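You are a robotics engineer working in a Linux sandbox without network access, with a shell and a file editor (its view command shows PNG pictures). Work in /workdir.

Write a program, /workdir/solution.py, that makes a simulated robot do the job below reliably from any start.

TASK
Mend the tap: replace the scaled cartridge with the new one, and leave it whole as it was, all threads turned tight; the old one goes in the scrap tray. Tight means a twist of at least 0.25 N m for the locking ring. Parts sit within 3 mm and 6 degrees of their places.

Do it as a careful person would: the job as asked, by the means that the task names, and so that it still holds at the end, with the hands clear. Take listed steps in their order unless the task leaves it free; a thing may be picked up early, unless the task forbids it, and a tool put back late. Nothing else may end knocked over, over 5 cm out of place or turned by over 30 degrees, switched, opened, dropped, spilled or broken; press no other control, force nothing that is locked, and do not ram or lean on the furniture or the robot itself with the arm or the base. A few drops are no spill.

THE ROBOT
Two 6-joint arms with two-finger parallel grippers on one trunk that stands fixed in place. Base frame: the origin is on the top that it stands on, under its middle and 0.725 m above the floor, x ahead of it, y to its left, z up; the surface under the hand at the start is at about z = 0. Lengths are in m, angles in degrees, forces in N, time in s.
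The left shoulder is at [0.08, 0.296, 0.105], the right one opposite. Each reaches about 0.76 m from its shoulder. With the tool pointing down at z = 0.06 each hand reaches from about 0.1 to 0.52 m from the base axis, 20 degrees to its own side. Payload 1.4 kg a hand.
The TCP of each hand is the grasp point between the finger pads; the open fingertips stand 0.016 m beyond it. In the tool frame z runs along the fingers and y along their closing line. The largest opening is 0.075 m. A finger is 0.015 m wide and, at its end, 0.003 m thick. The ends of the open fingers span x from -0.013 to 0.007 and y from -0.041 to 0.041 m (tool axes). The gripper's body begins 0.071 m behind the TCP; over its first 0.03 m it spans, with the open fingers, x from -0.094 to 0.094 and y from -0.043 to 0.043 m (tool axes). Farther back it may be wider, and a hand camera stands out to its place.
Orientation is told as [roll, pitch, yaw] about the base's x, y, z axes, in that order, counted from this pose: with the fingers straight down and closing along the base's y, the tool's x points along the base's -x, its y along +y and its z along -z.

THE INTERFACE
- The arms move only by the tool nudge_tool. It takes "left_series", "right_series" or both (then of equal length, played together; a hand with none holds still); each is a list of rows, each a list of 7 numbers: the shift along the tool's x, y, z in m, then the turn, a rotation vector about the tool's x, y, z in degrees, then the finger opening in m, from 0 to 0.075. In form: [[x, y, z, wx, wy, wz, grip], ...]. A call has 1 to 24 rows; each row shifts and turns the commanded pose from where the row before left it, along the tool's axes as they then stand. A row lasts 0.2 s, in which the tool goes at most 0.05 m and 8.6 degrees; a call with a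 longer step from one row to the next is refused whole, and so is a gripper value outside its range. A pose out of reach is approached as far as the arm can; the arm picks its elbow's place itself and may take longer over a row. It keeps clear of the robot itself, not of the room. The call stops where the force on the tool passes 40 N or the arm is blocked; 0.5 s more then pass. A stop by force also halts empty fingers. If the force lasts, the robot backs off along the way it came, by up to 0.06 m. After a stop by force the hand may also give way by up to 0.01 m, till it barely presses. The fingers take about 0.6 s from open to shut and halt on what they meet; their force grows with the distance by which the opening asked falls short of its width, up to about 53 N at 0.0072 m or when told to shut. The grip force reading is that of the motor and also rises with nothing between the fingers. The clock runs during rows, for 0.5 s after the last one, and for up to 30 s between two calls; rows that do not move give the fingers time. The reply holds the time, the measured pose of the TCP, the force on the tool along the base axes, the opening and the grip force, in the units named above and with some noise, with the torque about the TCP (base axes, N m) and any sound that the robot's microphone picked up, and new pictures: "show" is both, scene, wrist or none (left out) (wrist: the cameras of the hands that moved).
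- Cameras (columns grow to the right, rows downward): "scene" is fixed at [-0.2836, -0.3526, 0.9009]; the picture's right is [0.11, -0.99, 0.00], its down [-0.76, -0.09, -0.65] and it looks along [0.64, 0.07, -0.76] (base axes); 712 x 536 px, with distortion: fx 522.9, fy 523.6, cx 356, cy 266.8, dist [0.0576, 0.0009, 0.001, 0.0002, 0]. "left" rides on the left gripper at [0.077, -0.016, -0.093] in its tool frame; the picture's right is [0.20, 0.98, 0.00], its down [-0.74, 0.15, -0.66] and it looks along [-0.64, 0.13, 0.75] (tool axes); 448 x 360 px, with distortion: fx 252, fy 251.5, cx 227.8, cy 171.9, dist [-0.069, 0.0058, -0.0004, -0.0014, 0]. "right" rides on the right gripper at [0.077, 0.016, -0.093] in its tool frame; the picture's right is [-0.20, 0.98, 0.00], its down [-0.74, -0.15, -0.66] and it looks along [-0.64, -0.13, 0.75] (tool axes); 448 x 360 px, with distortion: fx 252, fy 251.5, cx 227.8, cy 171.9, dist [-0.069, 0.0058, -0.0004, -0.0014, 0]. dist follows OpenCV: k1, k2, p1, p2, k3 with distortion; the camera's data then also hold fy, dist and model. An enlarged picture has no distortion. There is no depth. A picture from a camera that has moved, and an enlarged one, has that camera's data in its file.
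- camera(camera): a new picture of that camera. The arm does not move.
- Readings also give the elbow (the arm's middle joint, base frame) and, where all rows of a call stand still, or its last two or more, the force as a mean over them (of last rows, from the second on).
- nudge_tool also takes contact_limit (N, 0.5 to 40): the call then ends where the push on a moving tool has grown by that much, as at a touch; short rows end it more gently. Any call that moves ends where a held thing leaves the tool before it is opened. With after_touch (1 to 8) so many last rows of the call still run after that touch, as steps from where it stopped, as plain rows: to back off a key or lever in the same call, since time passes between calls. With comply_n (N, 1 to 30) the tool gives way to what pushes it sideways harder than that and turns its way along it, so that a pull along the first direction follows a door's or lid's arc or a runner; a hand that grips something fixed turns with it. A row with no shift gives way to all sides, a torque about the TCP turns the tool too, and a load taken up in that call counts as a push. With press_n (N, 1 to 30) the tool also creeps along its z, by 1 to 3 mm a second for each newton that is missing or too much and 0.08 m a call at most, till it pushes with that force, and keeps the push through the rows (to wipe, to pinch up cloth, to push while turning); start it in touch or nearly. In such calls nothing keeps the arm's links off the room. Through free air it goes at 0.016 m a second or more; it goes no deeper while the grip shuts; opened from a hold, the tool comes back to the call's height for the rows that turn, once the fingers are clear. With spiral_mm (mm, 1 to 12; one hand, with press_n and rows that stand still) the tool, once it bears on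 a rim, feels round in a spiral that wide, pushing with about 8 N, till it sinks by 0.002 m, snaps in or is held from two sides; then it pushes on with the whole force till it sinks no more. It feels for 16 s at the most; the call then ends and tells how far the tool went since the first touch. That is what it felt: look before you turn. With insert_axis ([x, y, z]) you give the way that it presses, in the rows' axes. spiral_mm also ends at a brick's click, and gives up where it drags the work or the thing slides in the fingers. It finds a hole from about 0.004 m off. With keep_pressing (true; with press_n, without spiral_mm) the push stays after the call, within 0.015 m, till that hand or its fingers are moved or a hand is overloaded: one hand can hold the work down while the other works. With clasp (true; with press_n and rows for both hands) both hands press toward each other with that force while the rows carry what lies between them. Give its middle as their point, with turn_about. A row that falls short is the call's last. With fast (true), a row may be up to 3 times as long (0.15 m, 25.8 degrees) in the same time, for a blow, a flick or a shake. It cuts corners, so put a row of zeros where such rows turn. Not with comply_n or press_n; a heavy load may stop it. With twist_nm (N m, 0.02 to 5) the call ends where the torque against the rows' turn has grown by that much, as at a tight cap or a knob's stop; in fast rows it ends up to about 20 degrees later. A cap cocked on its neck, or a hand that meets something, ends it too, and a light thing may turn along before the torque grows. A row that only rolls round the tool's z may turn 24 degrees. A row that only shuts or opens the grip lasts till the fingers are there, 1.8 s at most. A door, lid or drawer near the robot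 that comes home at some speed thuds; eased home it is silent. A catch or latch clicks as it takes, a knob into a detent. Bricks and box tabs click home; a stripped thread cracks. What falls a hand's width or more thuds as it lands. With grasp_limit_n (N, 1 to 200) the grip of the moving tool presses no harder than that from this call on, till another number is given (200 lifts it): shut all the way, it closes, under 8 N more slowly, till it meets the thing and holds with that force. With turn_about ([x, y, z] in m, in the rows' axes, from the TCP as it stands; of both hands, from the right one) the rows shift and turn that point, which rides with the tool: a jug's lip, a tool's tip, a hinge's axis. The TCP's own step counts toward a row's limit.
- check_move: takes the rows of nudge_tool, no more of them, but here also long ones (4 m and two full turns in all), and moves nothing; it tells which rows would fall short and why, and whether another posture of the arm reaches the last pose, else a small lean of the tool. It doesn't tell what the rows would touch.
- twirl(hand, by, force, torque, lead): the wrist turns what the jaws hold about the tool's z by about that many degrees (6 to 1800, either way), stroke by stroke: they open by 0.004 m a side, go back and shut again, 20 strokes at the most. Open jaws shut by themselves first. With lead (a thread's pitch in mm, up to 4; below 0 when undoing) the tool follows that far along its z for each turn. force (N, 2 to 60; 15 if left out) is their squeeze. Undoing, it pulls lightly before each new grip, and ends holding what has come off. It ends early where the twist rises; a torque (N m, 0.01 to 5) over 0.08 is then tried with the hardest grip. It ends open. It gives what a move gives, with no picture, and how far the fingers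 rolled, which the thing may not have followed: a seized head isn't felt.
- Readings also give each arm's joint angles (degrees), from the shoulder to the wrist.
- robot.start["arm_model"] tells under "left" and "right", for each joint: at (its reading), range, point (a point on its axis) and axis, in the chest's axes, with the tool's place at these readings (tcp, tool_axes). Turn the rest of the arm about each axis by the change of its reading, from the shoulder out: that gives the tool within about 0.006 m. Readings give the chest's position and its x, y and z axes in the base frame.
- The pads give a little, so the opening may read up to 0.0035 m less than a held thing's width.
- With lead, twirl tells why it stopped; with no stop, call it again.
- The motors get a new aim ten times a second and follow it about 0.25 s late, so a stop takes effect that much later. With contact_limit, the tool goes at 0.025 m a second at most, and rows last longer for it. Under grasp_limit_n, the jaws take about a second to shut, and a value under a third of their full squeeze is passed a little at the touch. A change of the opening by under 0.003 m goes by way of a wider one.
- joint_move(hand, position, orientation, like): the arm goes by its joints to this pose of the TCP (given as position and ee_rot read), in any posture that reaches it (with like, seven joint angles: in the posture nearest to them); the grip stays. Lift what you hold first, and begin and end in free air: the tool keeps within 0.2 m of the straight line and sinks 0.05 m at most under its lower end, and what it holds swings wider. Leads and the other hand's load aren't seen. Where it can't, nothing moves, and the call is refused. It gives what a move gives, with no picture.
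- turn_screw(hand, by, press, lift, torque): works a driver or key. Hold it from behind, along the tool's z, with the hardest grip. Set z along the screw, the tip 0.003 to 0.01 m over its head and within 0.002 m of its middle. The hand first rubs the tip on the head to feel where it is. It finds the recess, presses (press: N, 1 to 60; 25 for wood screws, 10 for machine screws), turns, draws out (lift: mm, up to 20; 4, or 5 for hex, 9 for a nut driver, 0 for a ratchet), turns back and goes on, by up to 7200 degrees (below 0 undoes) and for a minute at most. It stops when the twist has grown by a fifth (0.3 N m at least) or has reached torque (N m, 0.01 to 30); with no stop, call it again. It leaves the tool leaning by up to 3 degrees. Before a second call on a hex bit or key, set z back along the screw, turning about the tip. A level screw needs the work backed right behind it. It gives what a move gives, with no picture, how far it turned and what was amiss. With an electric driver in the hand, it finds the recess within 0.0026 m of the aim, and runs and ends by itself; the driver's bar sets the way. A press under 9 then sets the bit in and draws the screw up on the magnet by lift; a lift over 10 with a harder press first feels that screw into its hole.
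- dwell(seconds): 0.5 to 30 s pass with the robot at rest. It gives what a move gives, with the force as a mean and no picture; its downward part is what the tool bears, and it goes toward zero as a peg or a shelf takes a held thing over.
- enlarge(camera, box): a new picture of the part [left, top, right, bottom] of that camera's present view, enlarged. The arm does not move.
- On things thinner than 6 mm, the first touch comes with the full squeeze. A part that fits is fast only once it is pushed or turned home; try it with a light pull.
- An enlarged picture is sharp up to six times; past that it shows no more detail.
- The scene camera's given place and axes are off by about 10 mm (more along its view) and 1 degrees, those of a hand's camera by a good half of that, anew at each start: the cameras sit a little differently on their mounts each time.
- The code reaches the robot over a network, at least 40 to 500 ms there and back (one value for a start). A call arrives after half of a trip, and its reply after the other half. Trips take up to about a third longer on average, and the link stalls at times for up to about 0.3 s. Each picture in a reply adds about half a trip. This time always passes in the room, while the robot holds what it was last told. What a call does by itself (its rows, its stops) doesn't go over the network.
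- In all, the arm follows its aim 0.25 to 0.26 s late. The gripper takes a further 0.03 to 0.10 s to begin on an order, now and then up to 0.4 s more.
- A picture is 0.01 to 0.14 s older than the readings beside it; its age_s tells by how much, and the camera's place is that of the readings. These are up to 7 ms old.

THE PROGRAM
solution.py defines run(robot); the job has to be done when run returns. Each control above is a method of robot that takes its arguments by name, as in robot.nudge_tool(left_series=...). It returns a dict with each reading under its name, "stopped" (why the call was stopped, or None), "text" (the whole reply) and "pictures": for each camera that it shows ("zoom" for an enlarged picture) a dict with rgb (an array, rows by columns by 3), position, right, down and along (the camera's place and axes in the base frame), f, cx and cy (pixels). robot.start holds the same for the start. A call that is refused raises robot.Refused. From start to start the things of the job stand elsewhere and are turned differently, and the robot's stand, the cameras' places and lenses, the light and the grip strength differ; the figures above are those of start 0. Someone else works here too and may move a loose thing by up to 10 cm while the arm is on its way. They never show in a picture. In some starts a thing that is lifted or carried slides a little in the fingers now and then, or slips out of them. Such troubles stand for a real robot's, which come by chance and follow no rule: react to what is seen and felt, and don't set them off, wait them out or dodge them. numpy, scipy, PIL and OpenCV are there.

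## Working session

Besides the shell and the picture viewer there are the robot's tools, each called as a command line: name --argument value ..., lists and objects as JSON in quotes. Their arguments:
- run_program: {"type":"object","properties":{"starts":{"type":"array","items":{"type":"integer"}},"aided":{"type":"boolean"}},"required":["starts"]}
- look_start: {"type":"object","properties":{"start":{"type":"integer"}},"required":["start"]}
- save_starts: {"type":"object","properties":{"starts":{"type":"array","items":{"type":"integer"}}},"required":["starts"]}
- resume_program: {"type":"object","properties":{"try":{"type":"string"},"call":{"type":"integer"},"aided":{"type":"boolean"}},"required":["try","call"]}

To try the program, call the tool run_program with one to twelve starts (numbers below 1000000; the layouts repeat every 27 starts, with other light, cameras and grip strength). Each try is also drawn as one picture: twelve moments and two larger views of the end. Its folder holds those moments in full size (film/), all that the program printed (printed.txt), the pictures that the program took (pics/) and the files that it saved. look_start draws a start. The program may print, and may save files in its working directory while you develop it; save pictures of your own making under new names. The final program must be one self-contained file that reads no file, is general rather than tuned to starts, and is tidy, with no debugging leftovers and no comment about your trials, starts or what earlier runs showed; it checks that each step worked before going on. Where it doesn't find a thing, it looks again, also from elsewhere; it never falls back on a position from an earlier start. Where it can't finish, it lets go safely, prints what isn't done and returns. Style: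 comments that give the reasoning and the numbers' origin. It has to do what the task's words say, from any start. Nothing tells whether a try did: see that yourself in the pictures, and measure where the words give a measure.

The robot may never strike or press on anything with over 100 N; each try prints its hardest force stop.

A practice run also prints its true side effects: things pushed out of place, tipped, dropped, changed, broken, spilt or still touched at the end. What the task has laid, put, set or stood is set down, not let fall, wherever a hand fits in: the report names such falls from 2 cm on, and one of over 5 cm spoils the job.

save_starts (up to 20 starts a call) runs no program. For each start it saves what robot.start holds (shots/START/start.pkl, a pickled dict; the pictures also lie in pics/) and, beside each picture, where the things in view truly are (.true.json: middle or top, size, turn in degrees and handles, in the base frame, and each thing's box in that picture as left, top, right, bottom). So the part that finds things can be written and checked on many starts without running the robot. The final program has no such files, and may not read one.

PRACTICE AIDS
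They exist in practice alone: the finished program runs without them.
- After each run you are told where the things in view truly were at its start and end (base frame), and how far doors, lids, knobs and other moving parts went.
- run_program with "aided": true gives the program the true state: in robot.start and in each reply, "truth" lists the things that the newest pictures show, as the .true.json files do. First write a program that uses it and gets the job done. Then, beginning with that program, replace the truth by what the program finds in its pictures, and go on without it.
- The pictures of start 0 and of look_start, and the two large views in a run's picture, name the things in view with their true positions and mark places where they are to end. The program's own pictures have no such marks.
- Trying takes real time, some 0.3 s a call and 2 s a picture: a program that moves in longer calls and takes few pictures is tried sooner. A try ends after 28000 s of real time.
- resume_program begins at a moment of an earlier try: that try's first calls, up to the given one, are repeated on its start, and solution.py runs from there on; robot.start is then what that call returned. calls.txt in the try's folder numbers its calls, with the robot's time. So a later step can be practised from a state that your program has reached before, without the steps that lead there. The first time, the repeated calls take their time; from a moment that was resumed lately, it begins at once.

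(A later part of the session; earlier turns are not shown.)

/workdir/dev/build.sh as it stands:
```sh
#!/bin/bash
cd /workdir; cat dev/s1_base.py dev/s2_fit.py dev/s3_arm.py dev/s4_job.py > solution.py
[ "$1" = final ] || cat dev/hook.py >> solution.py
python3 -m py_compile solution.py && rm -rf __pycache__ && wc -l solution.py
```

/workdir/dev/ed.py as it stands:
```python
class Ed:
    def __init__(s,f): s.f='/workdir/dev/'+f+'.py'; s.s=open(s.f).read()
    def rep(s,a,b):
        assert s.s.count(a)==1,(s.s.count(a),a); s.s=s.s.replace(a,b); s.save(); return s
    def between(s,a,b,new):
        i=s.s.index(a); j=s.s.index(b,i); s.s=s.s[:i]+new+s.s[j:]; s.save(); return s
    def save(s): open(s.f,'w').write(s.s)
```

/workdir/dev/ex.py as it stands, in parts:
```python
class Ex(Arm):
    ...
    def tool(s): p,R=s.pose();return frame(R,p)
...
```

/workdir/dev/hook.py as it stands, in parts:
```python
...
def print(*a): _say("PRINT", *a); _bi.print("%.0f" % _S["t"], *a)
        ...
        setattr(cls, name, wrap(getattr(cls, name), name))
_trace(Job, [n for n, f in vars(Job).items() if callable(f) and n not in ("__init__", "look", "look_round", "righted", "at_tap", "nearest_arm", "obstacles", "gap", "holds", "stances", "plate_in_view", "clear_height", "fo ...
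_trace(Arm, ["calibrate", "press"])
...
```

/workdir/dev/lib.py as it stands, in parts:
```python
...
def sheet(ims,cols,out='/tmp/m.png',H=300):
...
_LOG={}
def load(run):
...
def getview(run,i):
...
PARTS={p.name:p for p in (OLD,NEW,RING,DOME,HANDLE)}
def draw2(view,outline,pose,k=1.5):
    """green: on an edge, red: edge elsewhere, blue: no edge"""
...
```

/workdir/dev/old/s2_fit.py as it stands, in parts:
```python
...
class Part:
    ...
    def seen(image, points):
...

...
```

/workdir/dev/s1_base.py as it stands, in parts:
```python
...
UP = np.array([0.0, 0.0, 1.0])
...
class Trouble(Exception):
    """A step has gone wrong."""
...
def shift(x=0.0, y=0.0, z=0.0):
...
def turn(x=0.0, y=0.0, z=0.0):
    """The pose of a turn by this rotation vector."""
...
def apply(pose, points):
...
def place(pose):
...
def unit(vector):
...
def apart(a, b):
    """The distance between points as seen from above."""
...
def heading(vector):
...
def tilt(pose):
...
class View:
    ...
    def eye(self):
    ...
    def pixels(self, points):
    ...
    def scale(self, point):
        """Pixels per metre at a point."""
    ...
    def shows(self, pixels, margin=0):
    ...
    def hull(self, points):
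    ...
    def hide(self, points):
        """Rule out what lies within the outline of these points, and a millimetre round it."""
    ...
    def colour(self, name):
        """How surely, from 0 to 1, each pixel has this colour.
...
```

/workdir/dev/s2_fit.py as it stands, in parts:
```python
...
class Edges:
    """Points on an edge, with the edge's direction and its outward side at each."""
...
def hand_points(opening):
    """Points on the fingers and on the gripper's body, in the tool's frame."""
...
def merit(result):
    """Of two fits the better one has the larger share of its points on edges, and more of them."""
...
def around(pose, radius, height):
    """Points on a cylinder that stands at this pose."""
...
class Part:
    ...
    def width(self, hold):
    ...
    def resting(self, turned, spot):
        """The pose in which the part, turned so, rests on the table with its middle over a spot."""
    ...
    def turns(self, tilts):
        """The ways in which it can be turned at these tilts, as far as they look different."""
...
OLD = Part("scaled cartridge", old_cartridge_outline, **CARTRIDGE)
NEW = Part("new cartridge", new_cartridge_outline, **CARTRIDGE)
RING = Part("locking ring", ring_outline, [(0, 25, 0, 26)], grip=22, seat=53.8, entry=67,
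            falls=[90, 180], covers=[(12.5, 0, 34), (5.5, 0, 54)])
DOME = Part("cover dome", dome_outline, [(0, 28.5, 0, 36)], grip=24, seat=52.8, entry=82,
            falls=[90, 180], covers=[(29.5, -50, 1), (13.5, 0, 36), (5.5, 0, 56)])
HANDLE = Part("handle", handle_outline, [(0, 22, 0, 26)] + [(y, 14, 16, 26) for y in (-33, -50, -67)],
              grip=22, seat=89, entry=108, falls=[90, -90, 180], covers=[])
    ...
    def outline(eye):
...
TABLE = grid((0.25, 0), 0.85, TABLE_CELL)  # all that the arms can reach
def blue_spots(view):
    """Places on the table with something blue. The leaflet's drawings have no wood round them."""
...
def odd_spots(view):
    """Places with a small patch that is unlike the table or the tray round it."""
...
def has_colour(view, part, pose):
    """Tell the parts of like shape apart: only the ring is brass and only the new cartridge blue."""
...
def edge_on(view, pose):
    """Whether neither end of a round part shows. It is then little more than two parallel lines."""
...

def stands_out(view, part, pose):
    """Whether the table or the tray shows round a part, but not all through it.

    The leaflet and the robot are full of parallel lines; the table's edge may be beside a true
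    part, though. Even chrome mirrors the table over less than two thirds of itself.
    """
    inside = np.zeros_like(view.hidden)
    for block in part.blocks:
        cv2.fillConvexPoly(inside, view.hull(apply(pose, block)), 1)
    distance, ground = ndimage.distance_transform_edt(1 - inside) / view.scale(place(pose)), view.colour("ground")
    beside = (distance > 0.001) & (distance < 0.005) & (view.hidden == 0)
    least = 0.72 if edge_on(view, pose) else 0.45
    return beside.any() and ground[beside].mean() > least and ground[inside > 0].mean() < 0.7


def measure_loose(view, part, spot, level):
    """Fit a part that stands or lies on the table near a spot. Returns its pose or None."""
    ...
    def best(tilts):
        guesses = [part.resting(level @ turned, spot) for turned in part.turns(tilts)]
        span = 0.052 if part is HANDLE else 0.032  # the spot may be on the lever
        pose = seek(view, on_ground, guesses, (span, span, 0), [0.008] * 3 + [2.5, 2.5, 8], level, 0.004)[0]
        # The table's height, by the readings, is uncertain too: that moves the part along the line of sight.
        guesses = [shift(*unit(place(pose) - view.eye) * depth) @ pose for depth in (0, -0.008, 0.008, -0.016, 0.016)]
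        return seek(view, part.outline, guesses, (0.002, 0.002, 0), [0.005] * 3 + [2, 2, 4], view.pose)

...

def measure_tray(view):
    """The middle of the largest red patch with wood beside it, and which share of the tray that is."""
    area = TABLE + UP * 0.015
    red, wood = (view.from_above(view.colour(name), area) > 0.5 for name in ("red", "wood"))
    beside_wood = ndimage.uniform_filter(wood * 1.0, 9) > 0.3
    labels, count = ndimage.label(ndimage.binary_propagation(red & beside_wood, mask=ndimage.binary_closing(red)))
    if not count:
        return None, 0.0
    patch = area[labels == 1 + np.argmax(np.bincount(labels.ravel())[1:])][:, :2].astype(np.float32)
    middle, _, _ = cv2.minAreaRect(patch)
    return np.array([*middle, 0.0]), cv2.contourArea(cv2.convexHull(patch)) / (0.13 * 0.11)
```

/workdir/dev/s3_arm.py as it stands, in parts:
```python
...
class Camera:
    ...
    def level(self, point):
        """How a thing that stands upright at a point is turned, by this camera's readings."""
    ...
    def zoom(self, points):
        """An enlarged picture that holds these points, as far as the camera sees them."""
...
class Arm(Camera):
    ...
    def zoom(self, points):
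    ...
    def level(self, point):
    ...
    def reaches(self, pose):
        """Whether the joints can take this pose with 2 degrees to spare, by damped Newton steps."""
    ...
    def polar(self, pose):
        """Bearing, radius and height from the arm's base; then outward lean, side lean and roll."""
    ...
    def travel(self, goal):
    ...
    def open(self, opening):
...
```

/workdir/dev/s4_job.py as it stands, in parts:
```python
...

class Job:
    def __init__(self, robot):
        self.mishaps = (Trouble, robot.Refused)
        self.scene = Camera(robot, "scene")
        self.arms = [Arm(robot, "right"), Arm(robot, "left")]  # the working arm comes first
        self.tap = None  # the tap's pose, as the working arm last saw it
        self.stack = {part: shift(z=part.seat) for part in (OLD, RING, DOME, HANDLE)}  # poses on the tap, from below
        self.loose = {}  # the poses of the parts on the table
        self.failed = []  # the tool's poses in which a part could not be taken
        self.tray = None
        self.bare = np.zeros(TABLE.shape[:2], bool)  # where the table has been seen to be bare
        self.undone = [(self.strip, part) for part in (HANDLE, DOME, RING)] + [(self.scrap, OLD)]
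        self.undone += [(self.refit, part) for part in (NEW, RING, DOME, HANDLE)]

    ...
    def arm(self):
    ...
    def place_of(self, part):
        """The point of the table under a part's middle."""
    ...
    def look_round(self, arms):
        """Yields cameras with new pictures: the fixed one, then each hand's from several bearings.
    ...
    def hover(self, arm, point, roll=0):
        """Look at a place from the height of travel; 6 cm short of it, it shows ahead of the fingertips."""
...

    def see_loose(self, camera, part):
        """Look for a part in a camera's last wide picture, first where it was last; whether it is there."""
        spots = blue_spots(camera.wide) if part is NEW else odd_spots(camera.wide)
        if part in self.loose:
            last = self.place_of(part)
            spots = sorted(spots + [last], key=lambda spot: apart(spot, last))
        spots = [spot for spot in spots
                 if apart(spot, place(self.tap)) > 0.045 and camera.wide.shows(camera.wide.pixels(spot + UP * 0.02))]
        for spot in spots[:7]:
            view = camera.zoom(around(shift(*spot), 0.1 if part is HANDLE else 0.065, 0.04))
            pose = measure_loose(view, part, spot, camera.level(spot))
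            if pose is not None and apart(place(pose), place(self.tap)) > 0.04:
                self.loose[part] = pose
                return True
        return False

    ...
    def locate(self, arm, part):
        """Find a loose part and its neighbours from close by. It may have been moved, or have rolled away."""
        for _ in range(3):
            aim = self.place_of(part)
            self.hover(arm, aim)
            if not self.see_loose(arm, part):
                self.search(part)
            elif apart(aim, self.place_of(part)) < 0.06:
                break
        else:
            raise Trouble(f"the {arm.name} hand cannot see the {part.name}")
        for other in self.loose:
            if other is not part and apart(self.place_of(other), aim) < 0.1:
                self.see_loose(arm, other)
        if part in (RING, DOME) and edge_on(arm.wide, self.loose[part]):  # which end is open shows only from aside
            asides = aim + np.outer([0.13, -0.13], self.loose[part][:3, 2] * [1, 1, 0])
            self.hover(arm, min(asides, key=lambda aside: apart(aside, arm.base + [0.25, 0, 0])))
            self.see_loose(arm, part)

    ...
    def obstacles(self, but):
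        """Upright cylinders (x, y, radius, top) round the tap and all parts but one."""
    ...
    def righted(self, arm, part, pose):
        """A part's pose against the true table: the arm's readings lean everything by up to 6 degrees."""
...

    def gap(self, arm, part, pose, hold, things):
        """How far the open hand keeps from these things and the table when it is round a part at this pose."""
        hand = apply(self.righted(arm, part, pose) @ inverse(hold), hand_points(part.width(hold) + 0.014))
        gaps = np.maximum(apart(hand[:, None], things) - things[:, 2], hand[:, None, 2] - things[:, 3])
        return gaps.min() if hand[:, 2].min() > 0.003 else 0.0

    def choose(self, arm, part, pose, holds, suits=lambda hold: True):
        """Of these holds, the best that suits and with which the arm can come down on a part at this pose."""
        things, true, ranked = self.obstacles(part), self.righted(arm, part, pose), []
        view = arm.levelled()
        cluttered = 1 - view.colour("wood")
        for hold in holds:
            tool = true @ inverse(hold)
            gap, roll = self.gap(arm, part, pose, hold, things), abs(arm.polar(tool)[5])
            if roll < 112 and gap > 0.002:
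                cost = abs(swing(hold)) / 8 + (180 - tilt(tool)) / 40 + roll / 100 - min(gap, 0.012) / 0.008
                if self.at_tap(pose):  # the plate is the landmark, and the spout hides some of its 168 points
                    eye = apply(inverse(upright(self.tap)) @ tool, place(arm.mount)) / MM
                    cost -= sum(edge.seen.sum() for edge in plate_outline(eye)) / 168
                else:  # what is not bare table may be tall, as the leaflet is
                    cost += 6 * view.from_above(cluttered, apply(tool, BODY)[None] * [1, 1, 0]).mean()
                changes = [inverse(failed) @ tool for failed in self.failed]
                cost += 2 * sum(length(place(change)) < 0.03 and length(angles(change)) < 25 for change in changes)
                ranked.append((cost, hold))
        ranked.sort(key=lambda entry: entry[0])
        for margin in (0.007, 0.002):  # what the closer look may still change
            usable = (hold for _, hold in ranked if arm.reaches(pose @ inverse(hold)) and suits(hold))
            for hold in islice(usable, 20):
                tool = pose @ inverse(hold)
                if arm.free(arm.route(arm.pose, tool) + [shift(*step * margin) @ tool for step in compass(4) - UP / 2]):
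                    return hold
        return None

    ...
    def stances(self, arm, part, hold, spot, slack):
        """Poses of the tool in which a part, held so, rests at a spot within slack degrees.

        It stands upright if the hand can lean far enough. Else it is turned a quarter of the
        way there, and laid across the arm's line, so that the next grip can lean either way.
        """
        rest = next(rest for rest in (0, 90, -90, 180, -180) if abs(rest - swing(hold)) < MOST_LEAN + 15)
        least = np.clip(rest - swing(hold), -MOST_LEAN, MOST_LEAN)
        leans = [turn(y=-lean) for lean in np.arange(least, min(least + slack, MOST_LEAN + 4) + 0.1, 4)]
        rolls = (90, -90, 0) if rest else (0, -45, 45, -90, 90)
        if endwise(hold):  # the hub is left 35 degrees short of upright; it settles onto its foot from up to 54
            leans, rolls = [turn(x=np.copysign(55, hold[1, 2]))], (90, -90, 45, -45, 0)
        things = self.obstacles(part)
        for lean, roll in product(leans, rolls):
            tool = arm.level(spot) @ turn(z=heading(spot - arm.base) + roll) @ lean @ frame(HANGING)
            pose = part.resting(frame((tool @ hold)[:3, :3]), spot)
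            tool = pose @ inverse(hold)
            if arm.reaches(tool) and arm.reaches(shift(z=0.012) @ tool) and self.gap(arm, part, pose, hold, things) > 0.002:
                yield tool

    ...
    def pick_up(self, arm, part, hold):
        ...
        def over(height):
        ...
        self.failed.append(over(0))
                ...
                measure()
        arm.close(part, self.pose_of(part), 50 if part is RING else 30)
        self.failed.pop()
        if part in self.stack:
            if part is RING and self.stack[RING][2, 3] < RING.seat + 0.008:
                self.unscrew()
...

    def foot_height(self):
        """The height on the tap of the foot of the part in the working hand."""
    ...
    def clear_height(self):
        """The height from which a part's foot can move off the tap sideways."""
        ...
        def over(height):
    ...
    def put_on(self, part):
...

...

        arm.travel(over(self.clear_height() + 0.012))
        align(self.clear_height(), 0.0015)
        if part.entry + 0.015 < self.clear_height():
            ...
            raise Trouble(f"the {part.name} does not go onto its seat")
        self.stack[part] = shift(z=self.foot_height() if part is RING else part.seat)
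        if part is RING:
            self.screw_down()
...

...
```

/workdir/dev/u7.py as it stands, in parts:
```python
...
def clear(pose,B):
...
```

```bash
cd /workdir; python3 - <<'E'
exec(open('dev/ed.py').read())
e=Ed('s4_job')
e.rep('''        arm.travel(over(self.clear_height() + 0.012))
''','''        self.failed.append(over(part.seat))
        arm.travel(over(self.clear_height() + 0.012))
''')
e.rep('''        self.stack[part] = shift(z=self.foot_height() if part is RING else part.seat)
''','''        self.failed.pop()
        self.stack[part] = shift(z=self.foot_height() if part is RING else part.seat)
''')
e.rep("# the tool's poses in which a part could not be taken","# the tool's poses in which a part could not be taken or put on")
E
cat > dev/u20.py <<'E'
# wide views with loose parts -> dev/wide.pkl
exec(open('/workdir/dev/lib.py').read())
import os
NAME={'handle':'tap handle'};out=[];seen=set()
for run in sorted(os.listdir('/workdir/runs')):
    if run[:3] not in ('016','017'): continue
    _LOG.clear()
    for i,e in enumerate(load(run)['views']):
        if 'dist' not in e['pic'] or not np.any(e['pic']['dist']) or not e['truth']: continue
        T={}
        for p in PARTS.values():
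            t=e['truth'].get(NAME.get(p.name,p.name))
            if t and 'centre' in t and 0<t['centre'][2]<.04 and p.name!=e['held']:
                key=(run,p.name,e['cam'],tuple(np.round(np.array(t['centre'][:2])/.02)),tuple(np.round(np.array(e['pic']['position'])/.05)))
                if key not in seen: seen.add(key);T[p.name]=t
        if T: out.append(dict(run=run,v=i,T=T,e=e))
pickle.dump(out,open('/workdir/dev/wide.pkl','wb'));print(len(out),sum(len(o['T']) for o in out))
E
python3 dev/u20.py
cat > dev/u21.py <<'E'
exec(open('/workdir/dev/lib.py').read())
import collections
W=pickle.load(open('/workdir/dev/wide.pkl','rb'));n=collections.Counter();cnt=[];ims=[];ranks=[]
if len(sys.argv)>1: exec(open(sys.argv[1]).read())
for w in W:
    _LOG[w['run']]=dict(views={w['v']:w['e']});v=getview(w['run'],w['v']);e=w['e']
    if e['held']:
        for b in PARTS[e['held']].blocks: v.hide(apply(v.tool@e['hold'],b))
    T={k:t for k,t in w['T'].items() if v.shows(v.pixels(np.array(t['centre'])),20) and apart(t['centre'],v.eye)<(.45 if e['cam']!='scene' else 9)}
    if not T: continue
    S=odd_spots(v);cnt.append(len(S));B=blue_spots(v)
    for k,t in T.items():
        s=B if k=='new cartridge' else S;d=[apart(x,t['centre']) for x in s];ok=bool(d) and min(d)<(.04 if k!='handle' else .05)
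        n[k,t.get('tilt',0)>45,e['cam']=='scene',ok]+=1
        if ok and k!='new cartridge': ranks.append(np.argmin(d))
        if not ok:
            u=v.pixels(np.array(t['centre'])).astype(int);im=cv2.copyMakeBorder(v.rgb.astype(np.uint8)[...,::-1],60,60,75,75,0)[u[1]:u[1]+120,u[0]:u[0]+150];ims.append((im,f"{w['run'][9:]}:{w['v']} {k[:4]} {min(d+[1])*1000:.0f}"))
for k in sorted({k[:3] for k in n}): print(k,n[(*k,True)],'miss',n[(*k,False)])
print('spots',np.percentile(cnt,[50,90,100]),'rank',np.percentile(ranks,[50,90,99]),len(ims));sheet(ims[:48],8,H=140)
E
python3 dev/u21.py
```

```text
438 1033
('cover dome', False, False) 27 miss 1
('cover dome', False, True) 4 miss 0
('cover dome', True, False) 33 miss 2
('cover dome', True, True) 2 miss 3
('handle', False, False) 73 miss 3
('handle', False, True) 10 miss 0
('handle', True, False) 9 miss 0
('handle', True, True) 2 miss 1
('locking ring', False, False) 35 miss 0
('locking ring', False, True) 4 miss 1
('locking ring', True, False) 6 miss 0
('locking ring', True, True) 1 miss 0
('new cartridge', False, False) 49 miss 6
('new cartridge', False, True) 19 miss 6
('new cartridge', True, False) 12 miss 0
('scaled cartridge', False, False) 29 miss 9
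('scaled cartridge', False, True) 2 miss 3
('scaled cartridge', True, False) 4 miss 1
('scaled cartridge', True, True) 0 miss 1
spots [14. 30. 30.] rank [ 1.  7. 20.] 37
```

View /tmp/m.png

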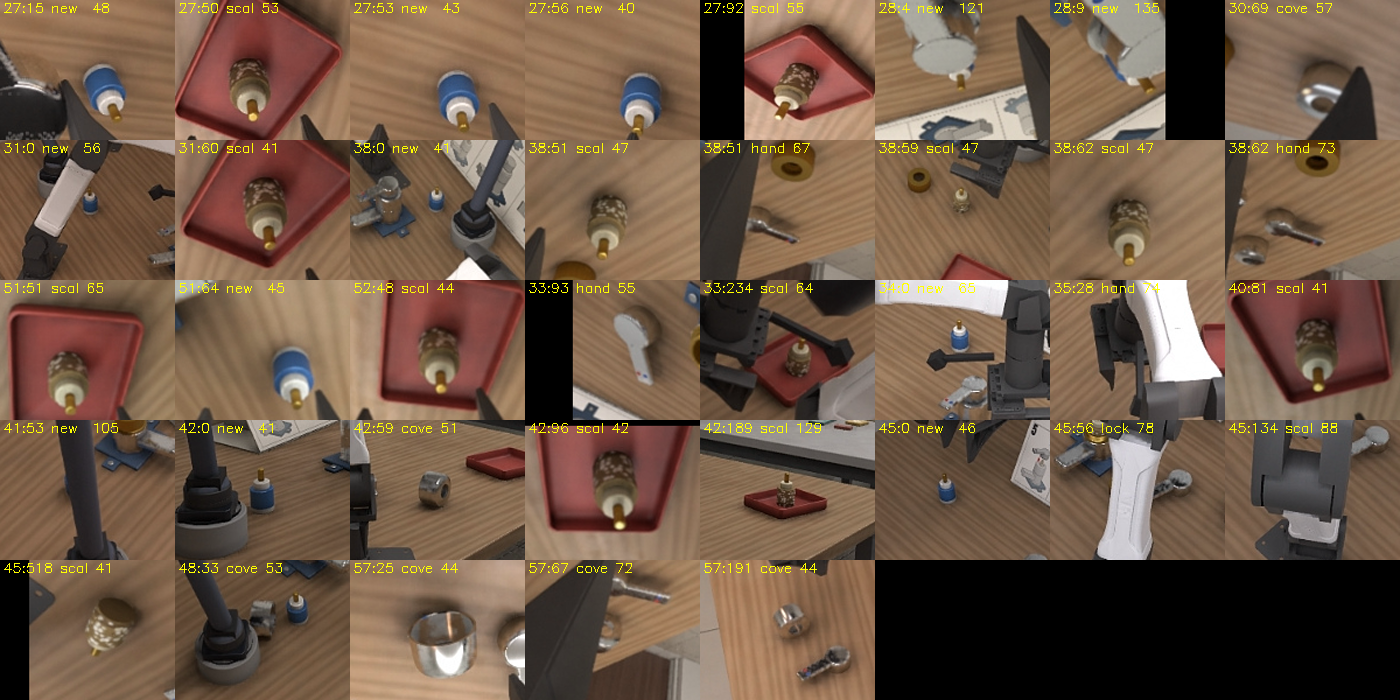

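```bash
cd /workdir; sed -i 's/span = 0.052 if part is HANDLE else 0.032  # the spot may be on the lever/span = 0.052 if part is HANDLE else 0.04  # the spot may be on the lever, or on a cartridge'"'"'s neck/' dev/s2_fit.py; cat /tmp/false.txt; python3 - <<'E'
exec(open('/workdir/dev/lib.py').read())
ims=[]
for i,e in enumerate(load('017_start35')['views'][:110]):
    if 'dist' in e['pic'] and np.any(e['pic']['dist']) and i>=19 and e['truth'] and 'tap handle' in e['truth']:
        v=getview('017_start35',i);c=np.array(e['truth']['tap handle']['centre']);S=odd_spots(v);d=[apart(s,c) for s in S]
        print(i,e['cam'],c,len(S),'%.0f'%(min(d)*1000),np.argmin(d))
        if len(ims)<6: ims+=[(v.rgb.astype(np.uint8)[...,::-1].copy(),str(i)),cv2.cvtColor((v.colour('ground')*255).astype(np.uint8),cv2.COLOR_GRAY2BGR)]
sheet(ims,4,H=290)
E
```

```text
20 right [ 0.5 -0.4  0. ] 8 38 0
28 scene [ 0.5 -0.4  0. ] 30 74 7
36 right [ 0.5 -0.4  0. ] 10 48 1
44 scene [ 0.5 -0.4  0. ] 30 71 10
52 right [ 0.5 -0.4  0. ] 10 32 1
60 scene [ 0.5 -0.4  0. ] 30 32 28
68 right [ 0.5 -0.4  0. ] 7 32 2
76 scene [ 0.5 -0.4  0. ] 30 23 1
83 right [ 0.5 -0.4  0. ] 8 69 0
91 scene [ 0.5 -0.4  0. ] 30 23 1
96 right [ 0.5 -0.4  0. ] 4 328 3
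102 scene [ 0.5 -0.4  0. ] 30 23 1
104 right [ 0.5 -0.4  0. ] 7 21 1
```

View /tmp/m.png

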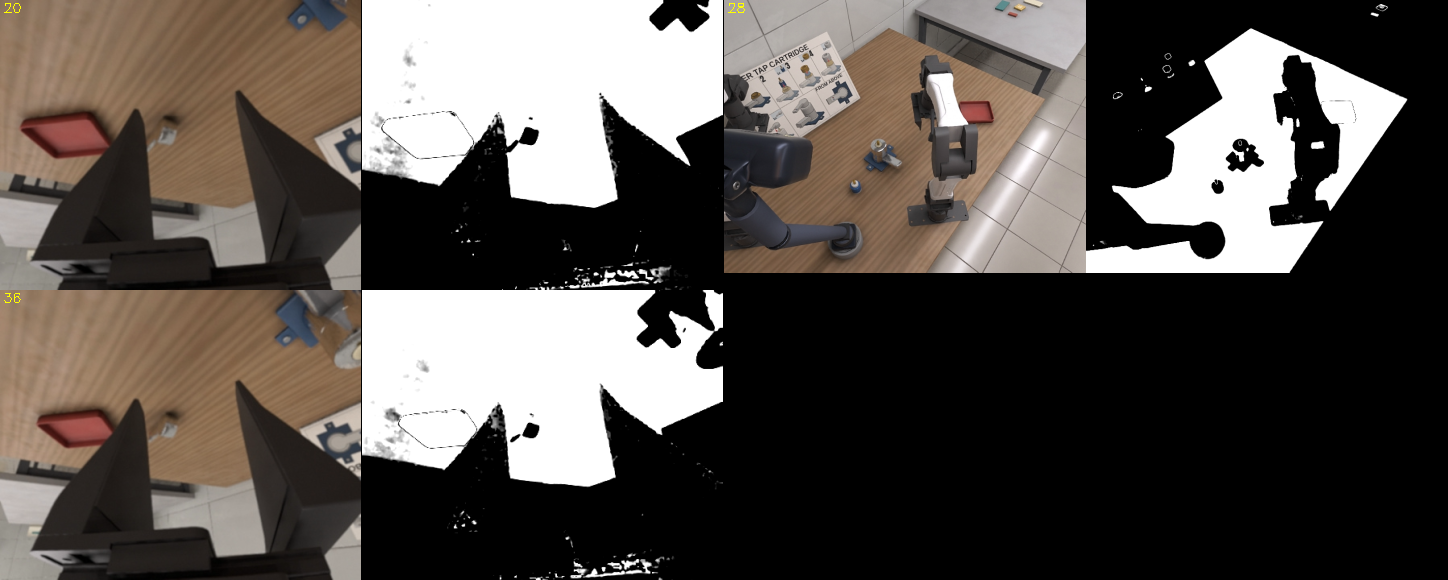

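```bash
cd /workdir; python3 - <<'E'
exec(open('/workdir/dev/lib.py').read())
R=[r for r in pickle.load(open('/workdir/dev/loose.pkl','rb')) if r['run']=='017_start35' and r['truth'] and r['v']<110 and r['part']=='handle' and apart(r['truth']['centre'],r['spot'])<.06]
_sk=seek;S=[];ims=[]
def seek(*a,**k): r=_sk(*a,**k);S.append(r);return r
for r in R[:8]:
    v=getview(r['run'],r['v']);level=np.eye(4);S.clear()
    if r['cam']!='scene': level=turn(*apply(turn(z=heading(r['spot']-[.06,-.3,0])),r['sag']))
    p=measure_loose(v,HANDLE,r['spot'],level);b=max(S[1::2],key=merit);print(r['v'],r['cam'],p is not None,[('%.2f'%s[1],int(s[2])) for s in S],tilt(b[0]));ims.append(draw2(v,handle_outline,b[0]))
sheet(ims,4,H=280)
E
```

```text
22 right False [('0.16', 33), ('0.20', 20), ('0.28', 46), ('0.39', 32)] 93.55046925306004
38 right False [('0.23', 46), ('0.24', 24), ('0.30', 52), ('0.41', 38)] 86.40868600912846
55 right False [('0.24', 42), ('0.30', 27), ('0.20', 19), ('0.34', 17)] 4.418303462080589
70 right True [('0.23', 46), ('0.32', 32), ('0.34', 67), ('0.46', 46)] 89.43769327789894
71 right False [('0.20', 41), ('0.32', 32), ('0.26', 53), ('0.39', 39)] 88.7841012175182
108 right False [('0.27', 43), ('0.36', 29), ('0.41', 69), ('0.53', 45)] 88.51065810758207
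```

View /tmp/m.png

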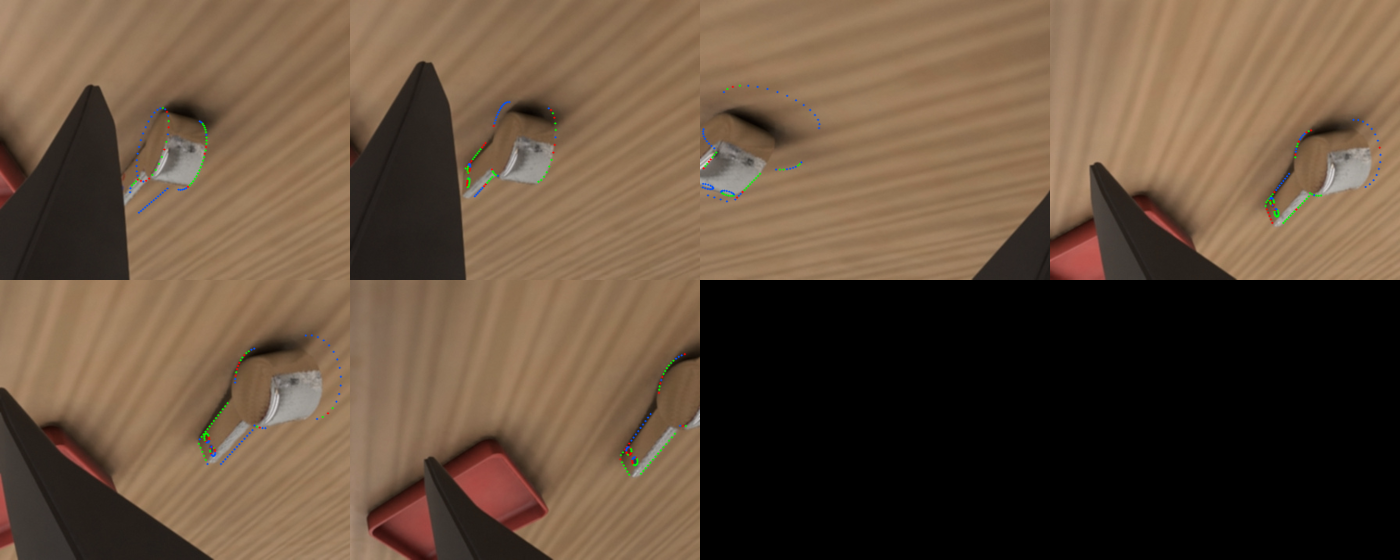

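```bash
sleep 570; cat /tmp/false.txt; pgrep -f u18.py
```

```text
6076
6077
```

```bash
for i in $(seq 57); do pgrep -f u18.py >/dev/null || break; sleep 10; done; sleep 5; cat /tmp/false.txt; pgrep -f u18.py
```

```text
BAD 015_start18 334 handle s old 0.41 new 0.47/45 tilt 93 90 err 155
BAD 017_start34 102 cover dome r old 0.33 new 0.56/54 tilt 90 38 err 272
BAD 017_start46 43 cover dome r old 0.46 new 0.55/47 tilt 91 39 err 257
BAD 017_start46 116 cover dome l old 0.44 new 0.47/60 tilt 90 39 err 76
BAD 015_start18 264 handle l old 0.43 new 0.54/37 tilt 179 90 err 89
BAD 017_start32 34 cover dome r old 0.44 new 0.50/48 tilt 90 22 err 201
BAD 017_start46 126 cover dome l old 0.55 new 0.52/37 tilt 1 39 err 23
[(('cover dome', 'BAD'), 5), (('cover dome', 'good'), 7), (('cover dome', 'none'), 199), (('handle', 'BAD'), 2), (('handle', 'good'), 17), (('handle', 'none'), 260), (('locking ring', 'good'), 3), (('locking ring', 'none'), 16), (('new cartridge', 'good'), 19), (('new cartridge', 'none'), 5), (('scaled cartridge', 'good'), 5), (('scaled cartridge', 'none'), 42)] gain -0.006 time 4.1
```

```bash
cd /workdir; cat > dev/u22.py <<'E'
exec(open('/workdir/dev/lib.py').read())
A=[r for k in (0,1) for r in pickle.load(open(f'/workdir/dev/new_false{k}.pkl','rb'))];A.sort(key=lambda a:a['run']);ims=[];last=None
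for a in A:
    part=PARTS[a['part']];t=a['truth'];new=a['S'][1]
    if len(a['S'])>2 and merit(a['S'][3])>1.3*merit(new): new=a['S'][3]
    if new[1]<.33 or new[2]<28: continue
    if a['run']!=last: _LOG.clear();last=a['run']
    v=getview(a['run'],a['v'])
    if not(has_colour(v,part,new[0]) and stands_out(v,part,new[0])): continue
    err=apart(apply(new[0],(part.points.min(0)+part.points.max(0))/2),t['centre']) if t and 'centre' in t else 1
    if err>.05: ims.append((new[1],draw2(v,part.outline,new[0]),f"{a['run'][9:]}:{a['v']} {a['part'][:5]} {new[1]:.2f}/{new[2]} e{err*1000:.0f}"))
ims.sort(key=lambda x:-x[0]);print(len(ims),[round(i[0],2) for i in ims]);sheet([i[1:] for i in ims[:24]],6,H=190)
E
python3 dev/u22.py
```

```text
63 [np.float64(0.57), np.float64(0.56), np.float64(0.55), np.float64(0.54), np.float64(0.5), np.float64(0.47), np.float64(0.47), np.float64(0.47), np.float64(0.47), np.float64(0.47), np.float64(0.46), np.float64(0.46), np.float64(0.45), np.float64(0.45), np.float64(0.44), np.float64(0.44), np.float64(0.43), np.float64(0.42), np.float64(0.42), np.float64(0.41), np.float64(0.41), np.float64(0.41), np.float64(0.41), np.float64(0.41), np.float64(0.41), np.float64(0.4), np.float64(0.4), np.float64(0.4), np.float64(0.4), np.float64(0.39), np.float64(0.39), np.float64(0.39), np.float64(0.39), np.float64(0.39), np.float64(0.38), np.float64(0.38), np.float64(0.38), np.float64(0.38), np.float64(0.38), np.float64(0.38), np.float64(0.38), np.float64(0.38), np.float64(0.38), np.float64(0.37), np.float64(0.36), np.float64(0.36), np.float64(0.36), np.float64(0.36), np.float64(0.36), np.float64(0.36), np.float64(0.36), np.float64(0.36), np.float64(0.35), np.float64(0.35), np.float64(0.35), np.float64(0.34), np.float64(0.34), np.float64(0.34), np.float64(0.34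), np.float64(0.34), np.float64(0.34), np.float64(0.34), np.float64(0.33)]
```

View /tmp/m.png

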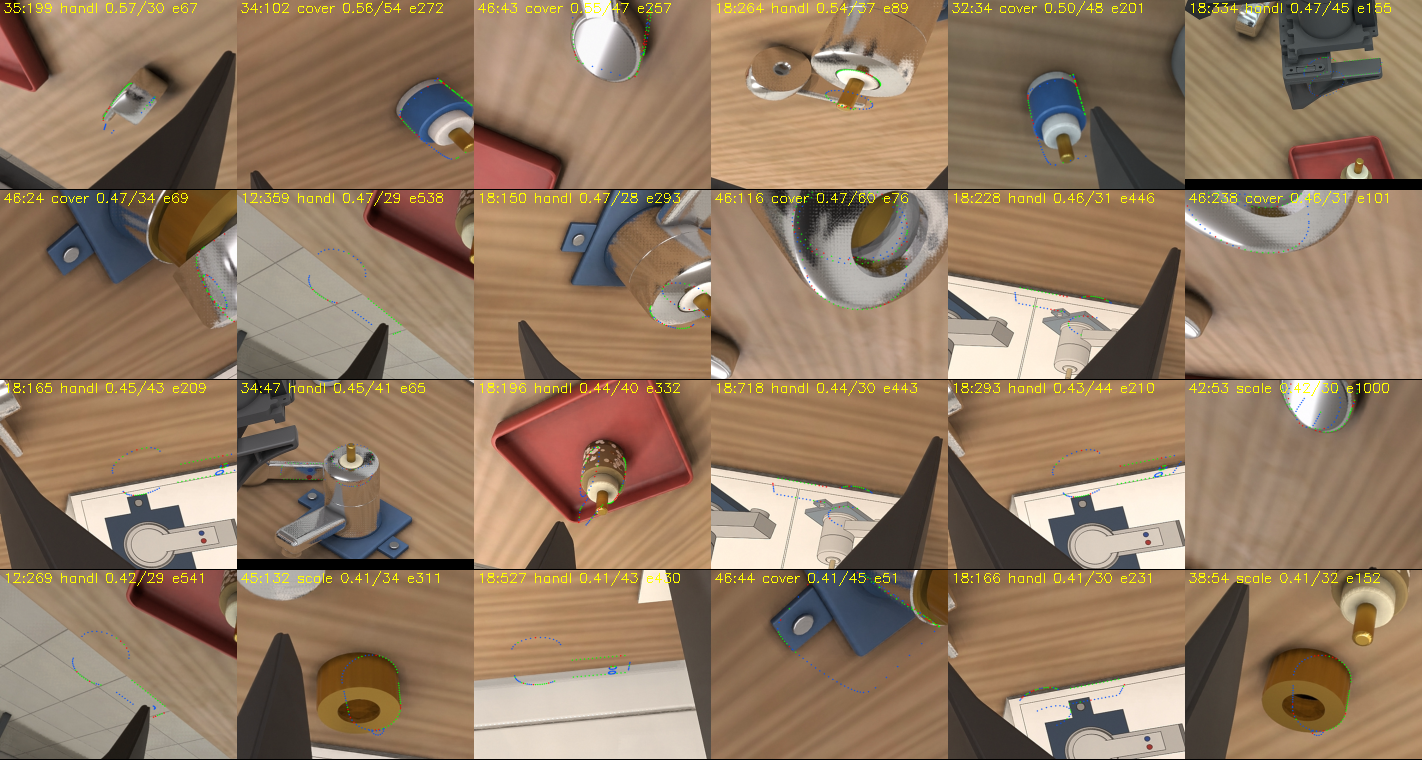

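```bash
cd /workdir; python3 - <<'E'
exec(open('dev/ed.py').read())
e=Ed('s2_fit')
e.between('def stands_out(','def measure_tray','''def stands_out(view, part, pose, least):
    """Whether the table or the tray shows round at least this share of a part, but not all through it.

    Even chrome mirrors the table over less than two thirds of itself.
    """
    inside = np.zeros_like(view.hidden)
    for block in part.blocks:
        cv2.fillConvexPoly(inside, view.hull(apply(pose, block)), 1)
    distance, ground = ndimage.distance_transform_edt(1 - inside) / view.scale(place(pose)), view.colour("ground")
    beside = (distance > 0.001) & (distance < 0.005) & (view.hidden == 0)
    return beside.any() and ground[beside].mean() > least and ground[inside > 0].mean() < 0.7


# Shares of an outline that lie on edges. A part in plain view gets 0.6 to 0.95, but chrome
# that mirrors the table as little as 0.35.
SURE, LIKELY = 0.47, 0.33


def measure_loose(view, part, spot, level):
    """Fit a part that stands or lies on the table near a spot. Returns its pose and its share on edges, or 0."""
    def on_ground(eye):  # what chrome mirrors can drown its edges, but it is seldom the table's colour
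        edges = part.outline(eye)
        return edges + [Edges(edge.points, edge.along, edge.outward, "ground", edge.seen) for edge in edges]

    def best(tilts):
        guesses = [part.resting(level @ turned, spot) for turned in part.turns(tilts)]
        span = 0.052 if part is HANDLE else 0.04  # the spot may be on the lever, or on a cartridge's neck
        pose = seek(view, on_ground, guesses, (span, span, 0), [0.008] * 3 + [2.5, 2.5, 8], level, 0.004)[0]
        # The table's height, by the readings, is uncertain too: that moves the part along the line of sight.
        guesses = [shift(*unit(place(pose) - view.eye) * depth) @ pose for depth in (0, -0.008, 0.008, -0.016, 0.016)]
        return seek(view, part.outline, guesses, (0.002, 0.002, 0), [0.005] * 3 + [2, 2, 4], view.pose)

    found = best([0])
    if found[1] < 0.8:
        toppled = best(part.falls)
        found = toppled if merit(toppled) > 1.3 * merit(found) else found
    pose, share, count = found
    # The leaflet and the robot are full of parallel lines; a true part may be at the table's edge, though.
    ground = 0.85 if share < SURE else 0.72 if edge_on(view, pose) else 0.45
    return pose, share if count > 30 and has_colour(view, part, pose) and stands_out(view, part, pose, ground) else 0.0


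''')
e=Ed('s4_job')
e.rep('''        self.tray = None
''','''        self.doubted = {part: [] for part in (OLD, NEW, RING, DOME, HANDLE)}  # where a close look was in vain
        self.tray = None
''')
e.between('    def see_loose(self, camera, part):','''        for other in self.loose:
            if other is not part''','''    def mistaken(self, view, part, pose, share):
        """Whether a middling fit lies on the tap or on another part, or a poor one where two close looks failed."""
        pixel = view.pixels(apply(pose, part.points.mean(0))).tolist()
        hulls = [view.hull(around(shift(x, y), radius, top)) for x, y, radius, top in self.obstacles(part)[1:]]
        return (apart(place(pose), place(self.tap)) < 0.04
                or share < 0.6 and any(cv2.pointPolygonTest(hull, pixel, False) > 0 for hull in hulls)
                or share < SURE and sum(apart(spot, place(pose)) < 0.05 for spot in self.doubted[part]) > 1)

    def see_loose(self, camera, part, least=SURE):
        """Look for a part in a camera's last wide picture, first where it was last. Returns its fit's share, or 0."""
        spots, best = blue_spots(camera.wide) if part is NEW else odd_spots(camera.wide), 0.0
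        if part in self.loose:
            last = self.place_of(part)
            spots = sorted(spots + [last], key=lambda spot: apart(spot, last))
        spots = [spot for spot in spots
                 if apart(spot, place(self.tap)) > 0.045 and camera.wide.shows(camera.wide.pixels(spot + UP * 0.02))]
        for spot in spots[:7]:
            view = camera.zoom(around(shift(*spot), 0.1 if part is HANDLE else 0.07, 0.04))
            pose, share = measure_loose(view, part, spot, camera.level(spot))
            if share > max(best, least) and not self.mistaken(view, part, pose, share):
                self.loose[part], best = pose, share
            if best > SURE:
                break
        return best

    def search(self, part, least=SURE):
        """Search the whole table for a part."""
        if not any(self.see_loose(camera, part, least) for camera in self.look_round(self.arms)):
            raise Trouble(f"the {part.name} was not found")

    def locate(self, arm, part):
        """Find a loose part and its neighbours from close by. It may have been moved, or have rolled away."""
        for roll in (0, 0, 70, -70) * 2:  # chrome shows better from one side than from another
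            aim = self.place_of(part)
            self.hover(arm, aim, roll)
            share = self.see_loose(arm, part, LIKELY)
            if share > SURE and apart(aim, self.place_of(part)) < 0.06:
                break
            self.doubted[part].append(aim)
            if not share:
                self.search(part, LIKELY)
        else:
            raise Trouble(f"the {arm.name} hand cannot see the {part.name}")
''')
e=Ed('hook')
e.rep('"obstacles", "gap", "holds"','"obstacles", "gap", "mistaken", "holds"')
E
dev/build.sh; python3 dev/u10.py | cut -c1-150
```

```text
1838 solution.py
handle [ 35.9 290.3 114.7   4.2   0.7  -5.9] 0.0 0.3s
cover dome [ 36.  292.8  80.6   4.2   0.7  -6. ] 0.0 0.8s
locking ring [ 36.  292.8  79.6   4.2   0.7  -6. ] 0.0 0.8s
scaled cartridge [ 35.9 292.3  86.8   4.2   0.7  -6. ] 0.0 0.9s
handle 0 0 [-11.8 244.5  23.6   4.2   0.7 -63.2] sw -0 False 20 [-32.3 224.1  23.6   4.2   0.7   0. ] tilt 0 low 9
handle 0 1 [-11.8 244.5  23.6   4.2   0.7 -21.2] sw -0 False 20 [-32.3 224.1  23.6   4.2   0.7   0. ] tilt 0 low 9
handle 0 2 [-11.8 244.5  23.6   4.2   0.7   5.8] sw 0 False 20 [-32.3 224.1  23.6   4.2   0.7   0. ] tilt 0 low 9
handle 90 0 [-11.8 244.7  29.5   5.6  -6.2 -78.1] sw 90 True 0
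handle 90 1 [-11.8 244.7  29.3   9.8  -3.5 -36.1] sw -90 True 0
handle 90 2 [-11.8 244.7  28.8  11.2   1.4   5.7] sw -90 True 0
handle -90 0 [-11.8 244.7  30.6   5.6  -6.2 -78.1] sw 90 True 0
handle -90 1 [-11.8 244.7  29.3   9.8  -3.5 -36.1] sw -90 True 0
handle -90 2 [-11.8 244.7  28.8  11.2   1.4   5.7] sw 90 True 0
handle 180 0 [-11.8 244.2  28.6  43.6   8.1   8.7] sw 140 False 11 [-28.8 225.   26.5   1.3 -39.5  85.4] tilt 100 low 11
handle 180 1 [-11.8 244.2  28.6 -22.  -30.7  46.6] sw -140 False 2 [-32.3 210.8  24.6  44.2   0.5  -0.4] tilt 100 low 10
handle 180 2 [-11.8 244.2  28.5   9.  -39.1 -82.5] sw 140 False 11 [-28.8 225.   26.5   1.3 -39.5  85.4] tilt 100 low 11
cover dome 0 0 [-11.8 244.7  26.    4.2   0.7  -3.2] sw 0 False 20 [-32.3 224.3  26.    4.2   0.7  -0. ] tilt 0 low 11
cover dome 90 0 [-11.5 251.   30.2 -25.3  -5.2  10.3] sw -60 False 12 [-30.8 224.9  28.7   3.3 -29.4  88.2] tilt 90 low 12
cover dome 90 1 [-10.5 242.5  28.7  23.9 -34.9 -58.3] sw 50 False 19 [-32.1 223.6  29.8 -26.6  27.7 -37.3] tilt 10 low 14
cover dome 90 2 [-12.7 240.7  29.2  36.   26.5  34.8] sw 50 False 19 [-32.1 223.6  29.8 -26.6  27.7 -37.3] tilt 10 low 14
cover dome 180 0 [-11.8 245.   23.   44.1  -1.6  -2.9] sw 140 False 11 [-31.5 224.8  31.8   3.6 -39.4  89. ] tilt 100 low 16
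locking ring 0 0 [-11.8 244.5  23.8   4.2   0.7  -3.2] sw 0 False 20 [-32.3 224.1  23.8   4.2   0.7   0. ] tilt 0 low 9
locking ring 90 0 [-11.4 254.   26.6 -25.3  -5.1  10.2] sw -60 False 12 [-30.  225.   25.2   2.9 -29.5  87.3] tilt 90 low 9
locking ring 90 1 [ -9.9 241.3  25.   23.5 -35.2 -59. ] sw 50 False 20 [-32.3 222.6  27.5 -35.8   0.5   0.4] tilt 10 low 13
locking ring 90 2 [-13.2 238.6  25.2  35.8  26.8  35.3] sw 50 False 20 [-32.3 222.6  27.5 -35.8   0.5   0.4] tilt 10 low 13
locking ring 180 0 [-11.8 244.6  22.8  44.1  -1.6  -2.9] sw 140 False 11 [-30.3 224.8  28.4   2.5 -39.5  87.4] tilt 100 low 13
new cartridge 0 0 [-11.9 243.5  42.2   4.2   0.7  -3.2] sw 0 False 20 [-32.4 223.1  42.2   4.2   0.7   0. ] tilt 0 low 27
new cartridge 90 0 [-11.5 250.8  22.7 -25.3  -5.2  10.3] sw -60 False 12 [-30.8 224.6  21.2   3.3 -29.4  88.2] tilt 90 low 6
new cartridge 90 1 [-10.5 242.3  21.2  23.9 -34.9 -58.3] sw 50 False 19 [-32.7 226.   28.1 -26.9  27.4 -36.6] tilt 10 low 13
new cartridge 90 2 [-12.8 240.5  21.7  36.   26.5  34.9] sw 50 False 19 [-32.7 226.   28.1 -26.9  27.4 -36.6] tilt 10 low 13
```

```bash
cd /workdir; python3 - <<'E'
exec(open('dev/ed.py').read())
e=Ed('s4_job')
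e.between('    def gap(self, arm, part, pose, hold, things):','    def choose(','''    def open_hand(self, arm, part, pose, hold):
        """Points on the open hand when it is round a part at this pose, against the true table."""
        return apply(self.righted(arm, part, pose) @ inverse(hold), hand_points(part.width(hold) + 0.014))

''')
e.rep('''            tool = true @ inverse(hold)
            gap, roll = self.gap(arm, part, pose, hold, things), abs(arm.polar(tool)[5])
            if roll < 112 and gap > 0.002:
''','''            tool, hand = true @ inverse(hold), self.open_hand(arm, part, pose, hold)
            gap, roll = clearance(hand, things).min(), abs(arm.polar(tool)[5])
            if roll < 112 and gap > 0.002 and hand[:, 2].min() > 0.003:
''')
e.rep('''            if arm.reaches(tool) and arm.reaches(shift(z=0.012) @ tool) and self.gap(arm, part, pose, hold, things) > 0.002:
''','''            roomy = clearance(self.open_hand(arm, part, pose, hold), things).min() > 0.002
            if roomy and arm.reaches(tool) and arm.reaches(shift(z=0.012) @ tool):
''')
e.rep('''        things = self.obstacles(part)
        gap = (apart(TABLE[:, :, None], things) - things[:, 2]).min(2)
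        gap = np.minimum(gap, apart''','''        gap = clearance(TABLE, self.obstacles(part))
        gap = np.minimum(gap, apart''')
e.rep('''

class Job:
''','''

def clearance(points, things):
    """How far points keep from upright cylinders (x, y, radius, top), beside or over them."""
    points = points[..., None, :]
    return np.maximum(apart(points, things) - things[:, 2], points[..., 2] - things[:, 3]).min(-1)


class Job:
''')
Ed('hook').rep('"gap"','"open_hand"')
E
dev/build.sh; python3 dev/u10.py | cut -c1-150 | sed -n 8,10p
```

```text
1842 solution.py
handle 90 0 [-11.8 244.7  29.5   5.6  -6.2 -78.1] sw 90 True 2 [-33.5 221.2  26.1  49.3  36.7 -59.8] tilt 35 low 5
handle 90 1 [-11.8 244.7  29.3   9.8  -3.5 -36.1] sw -90 True 2 [-33.5 221.2  26.1  49.3  36.7 -59.8] tilt 35 low 5
handle 90 2 [-11.8 244.7  28.8  11.2   1.4   5.7] sw -90 True 2 [-33.5 221.2  26.1  49.3  36.7 -59.8] tilt 35 low 5
```

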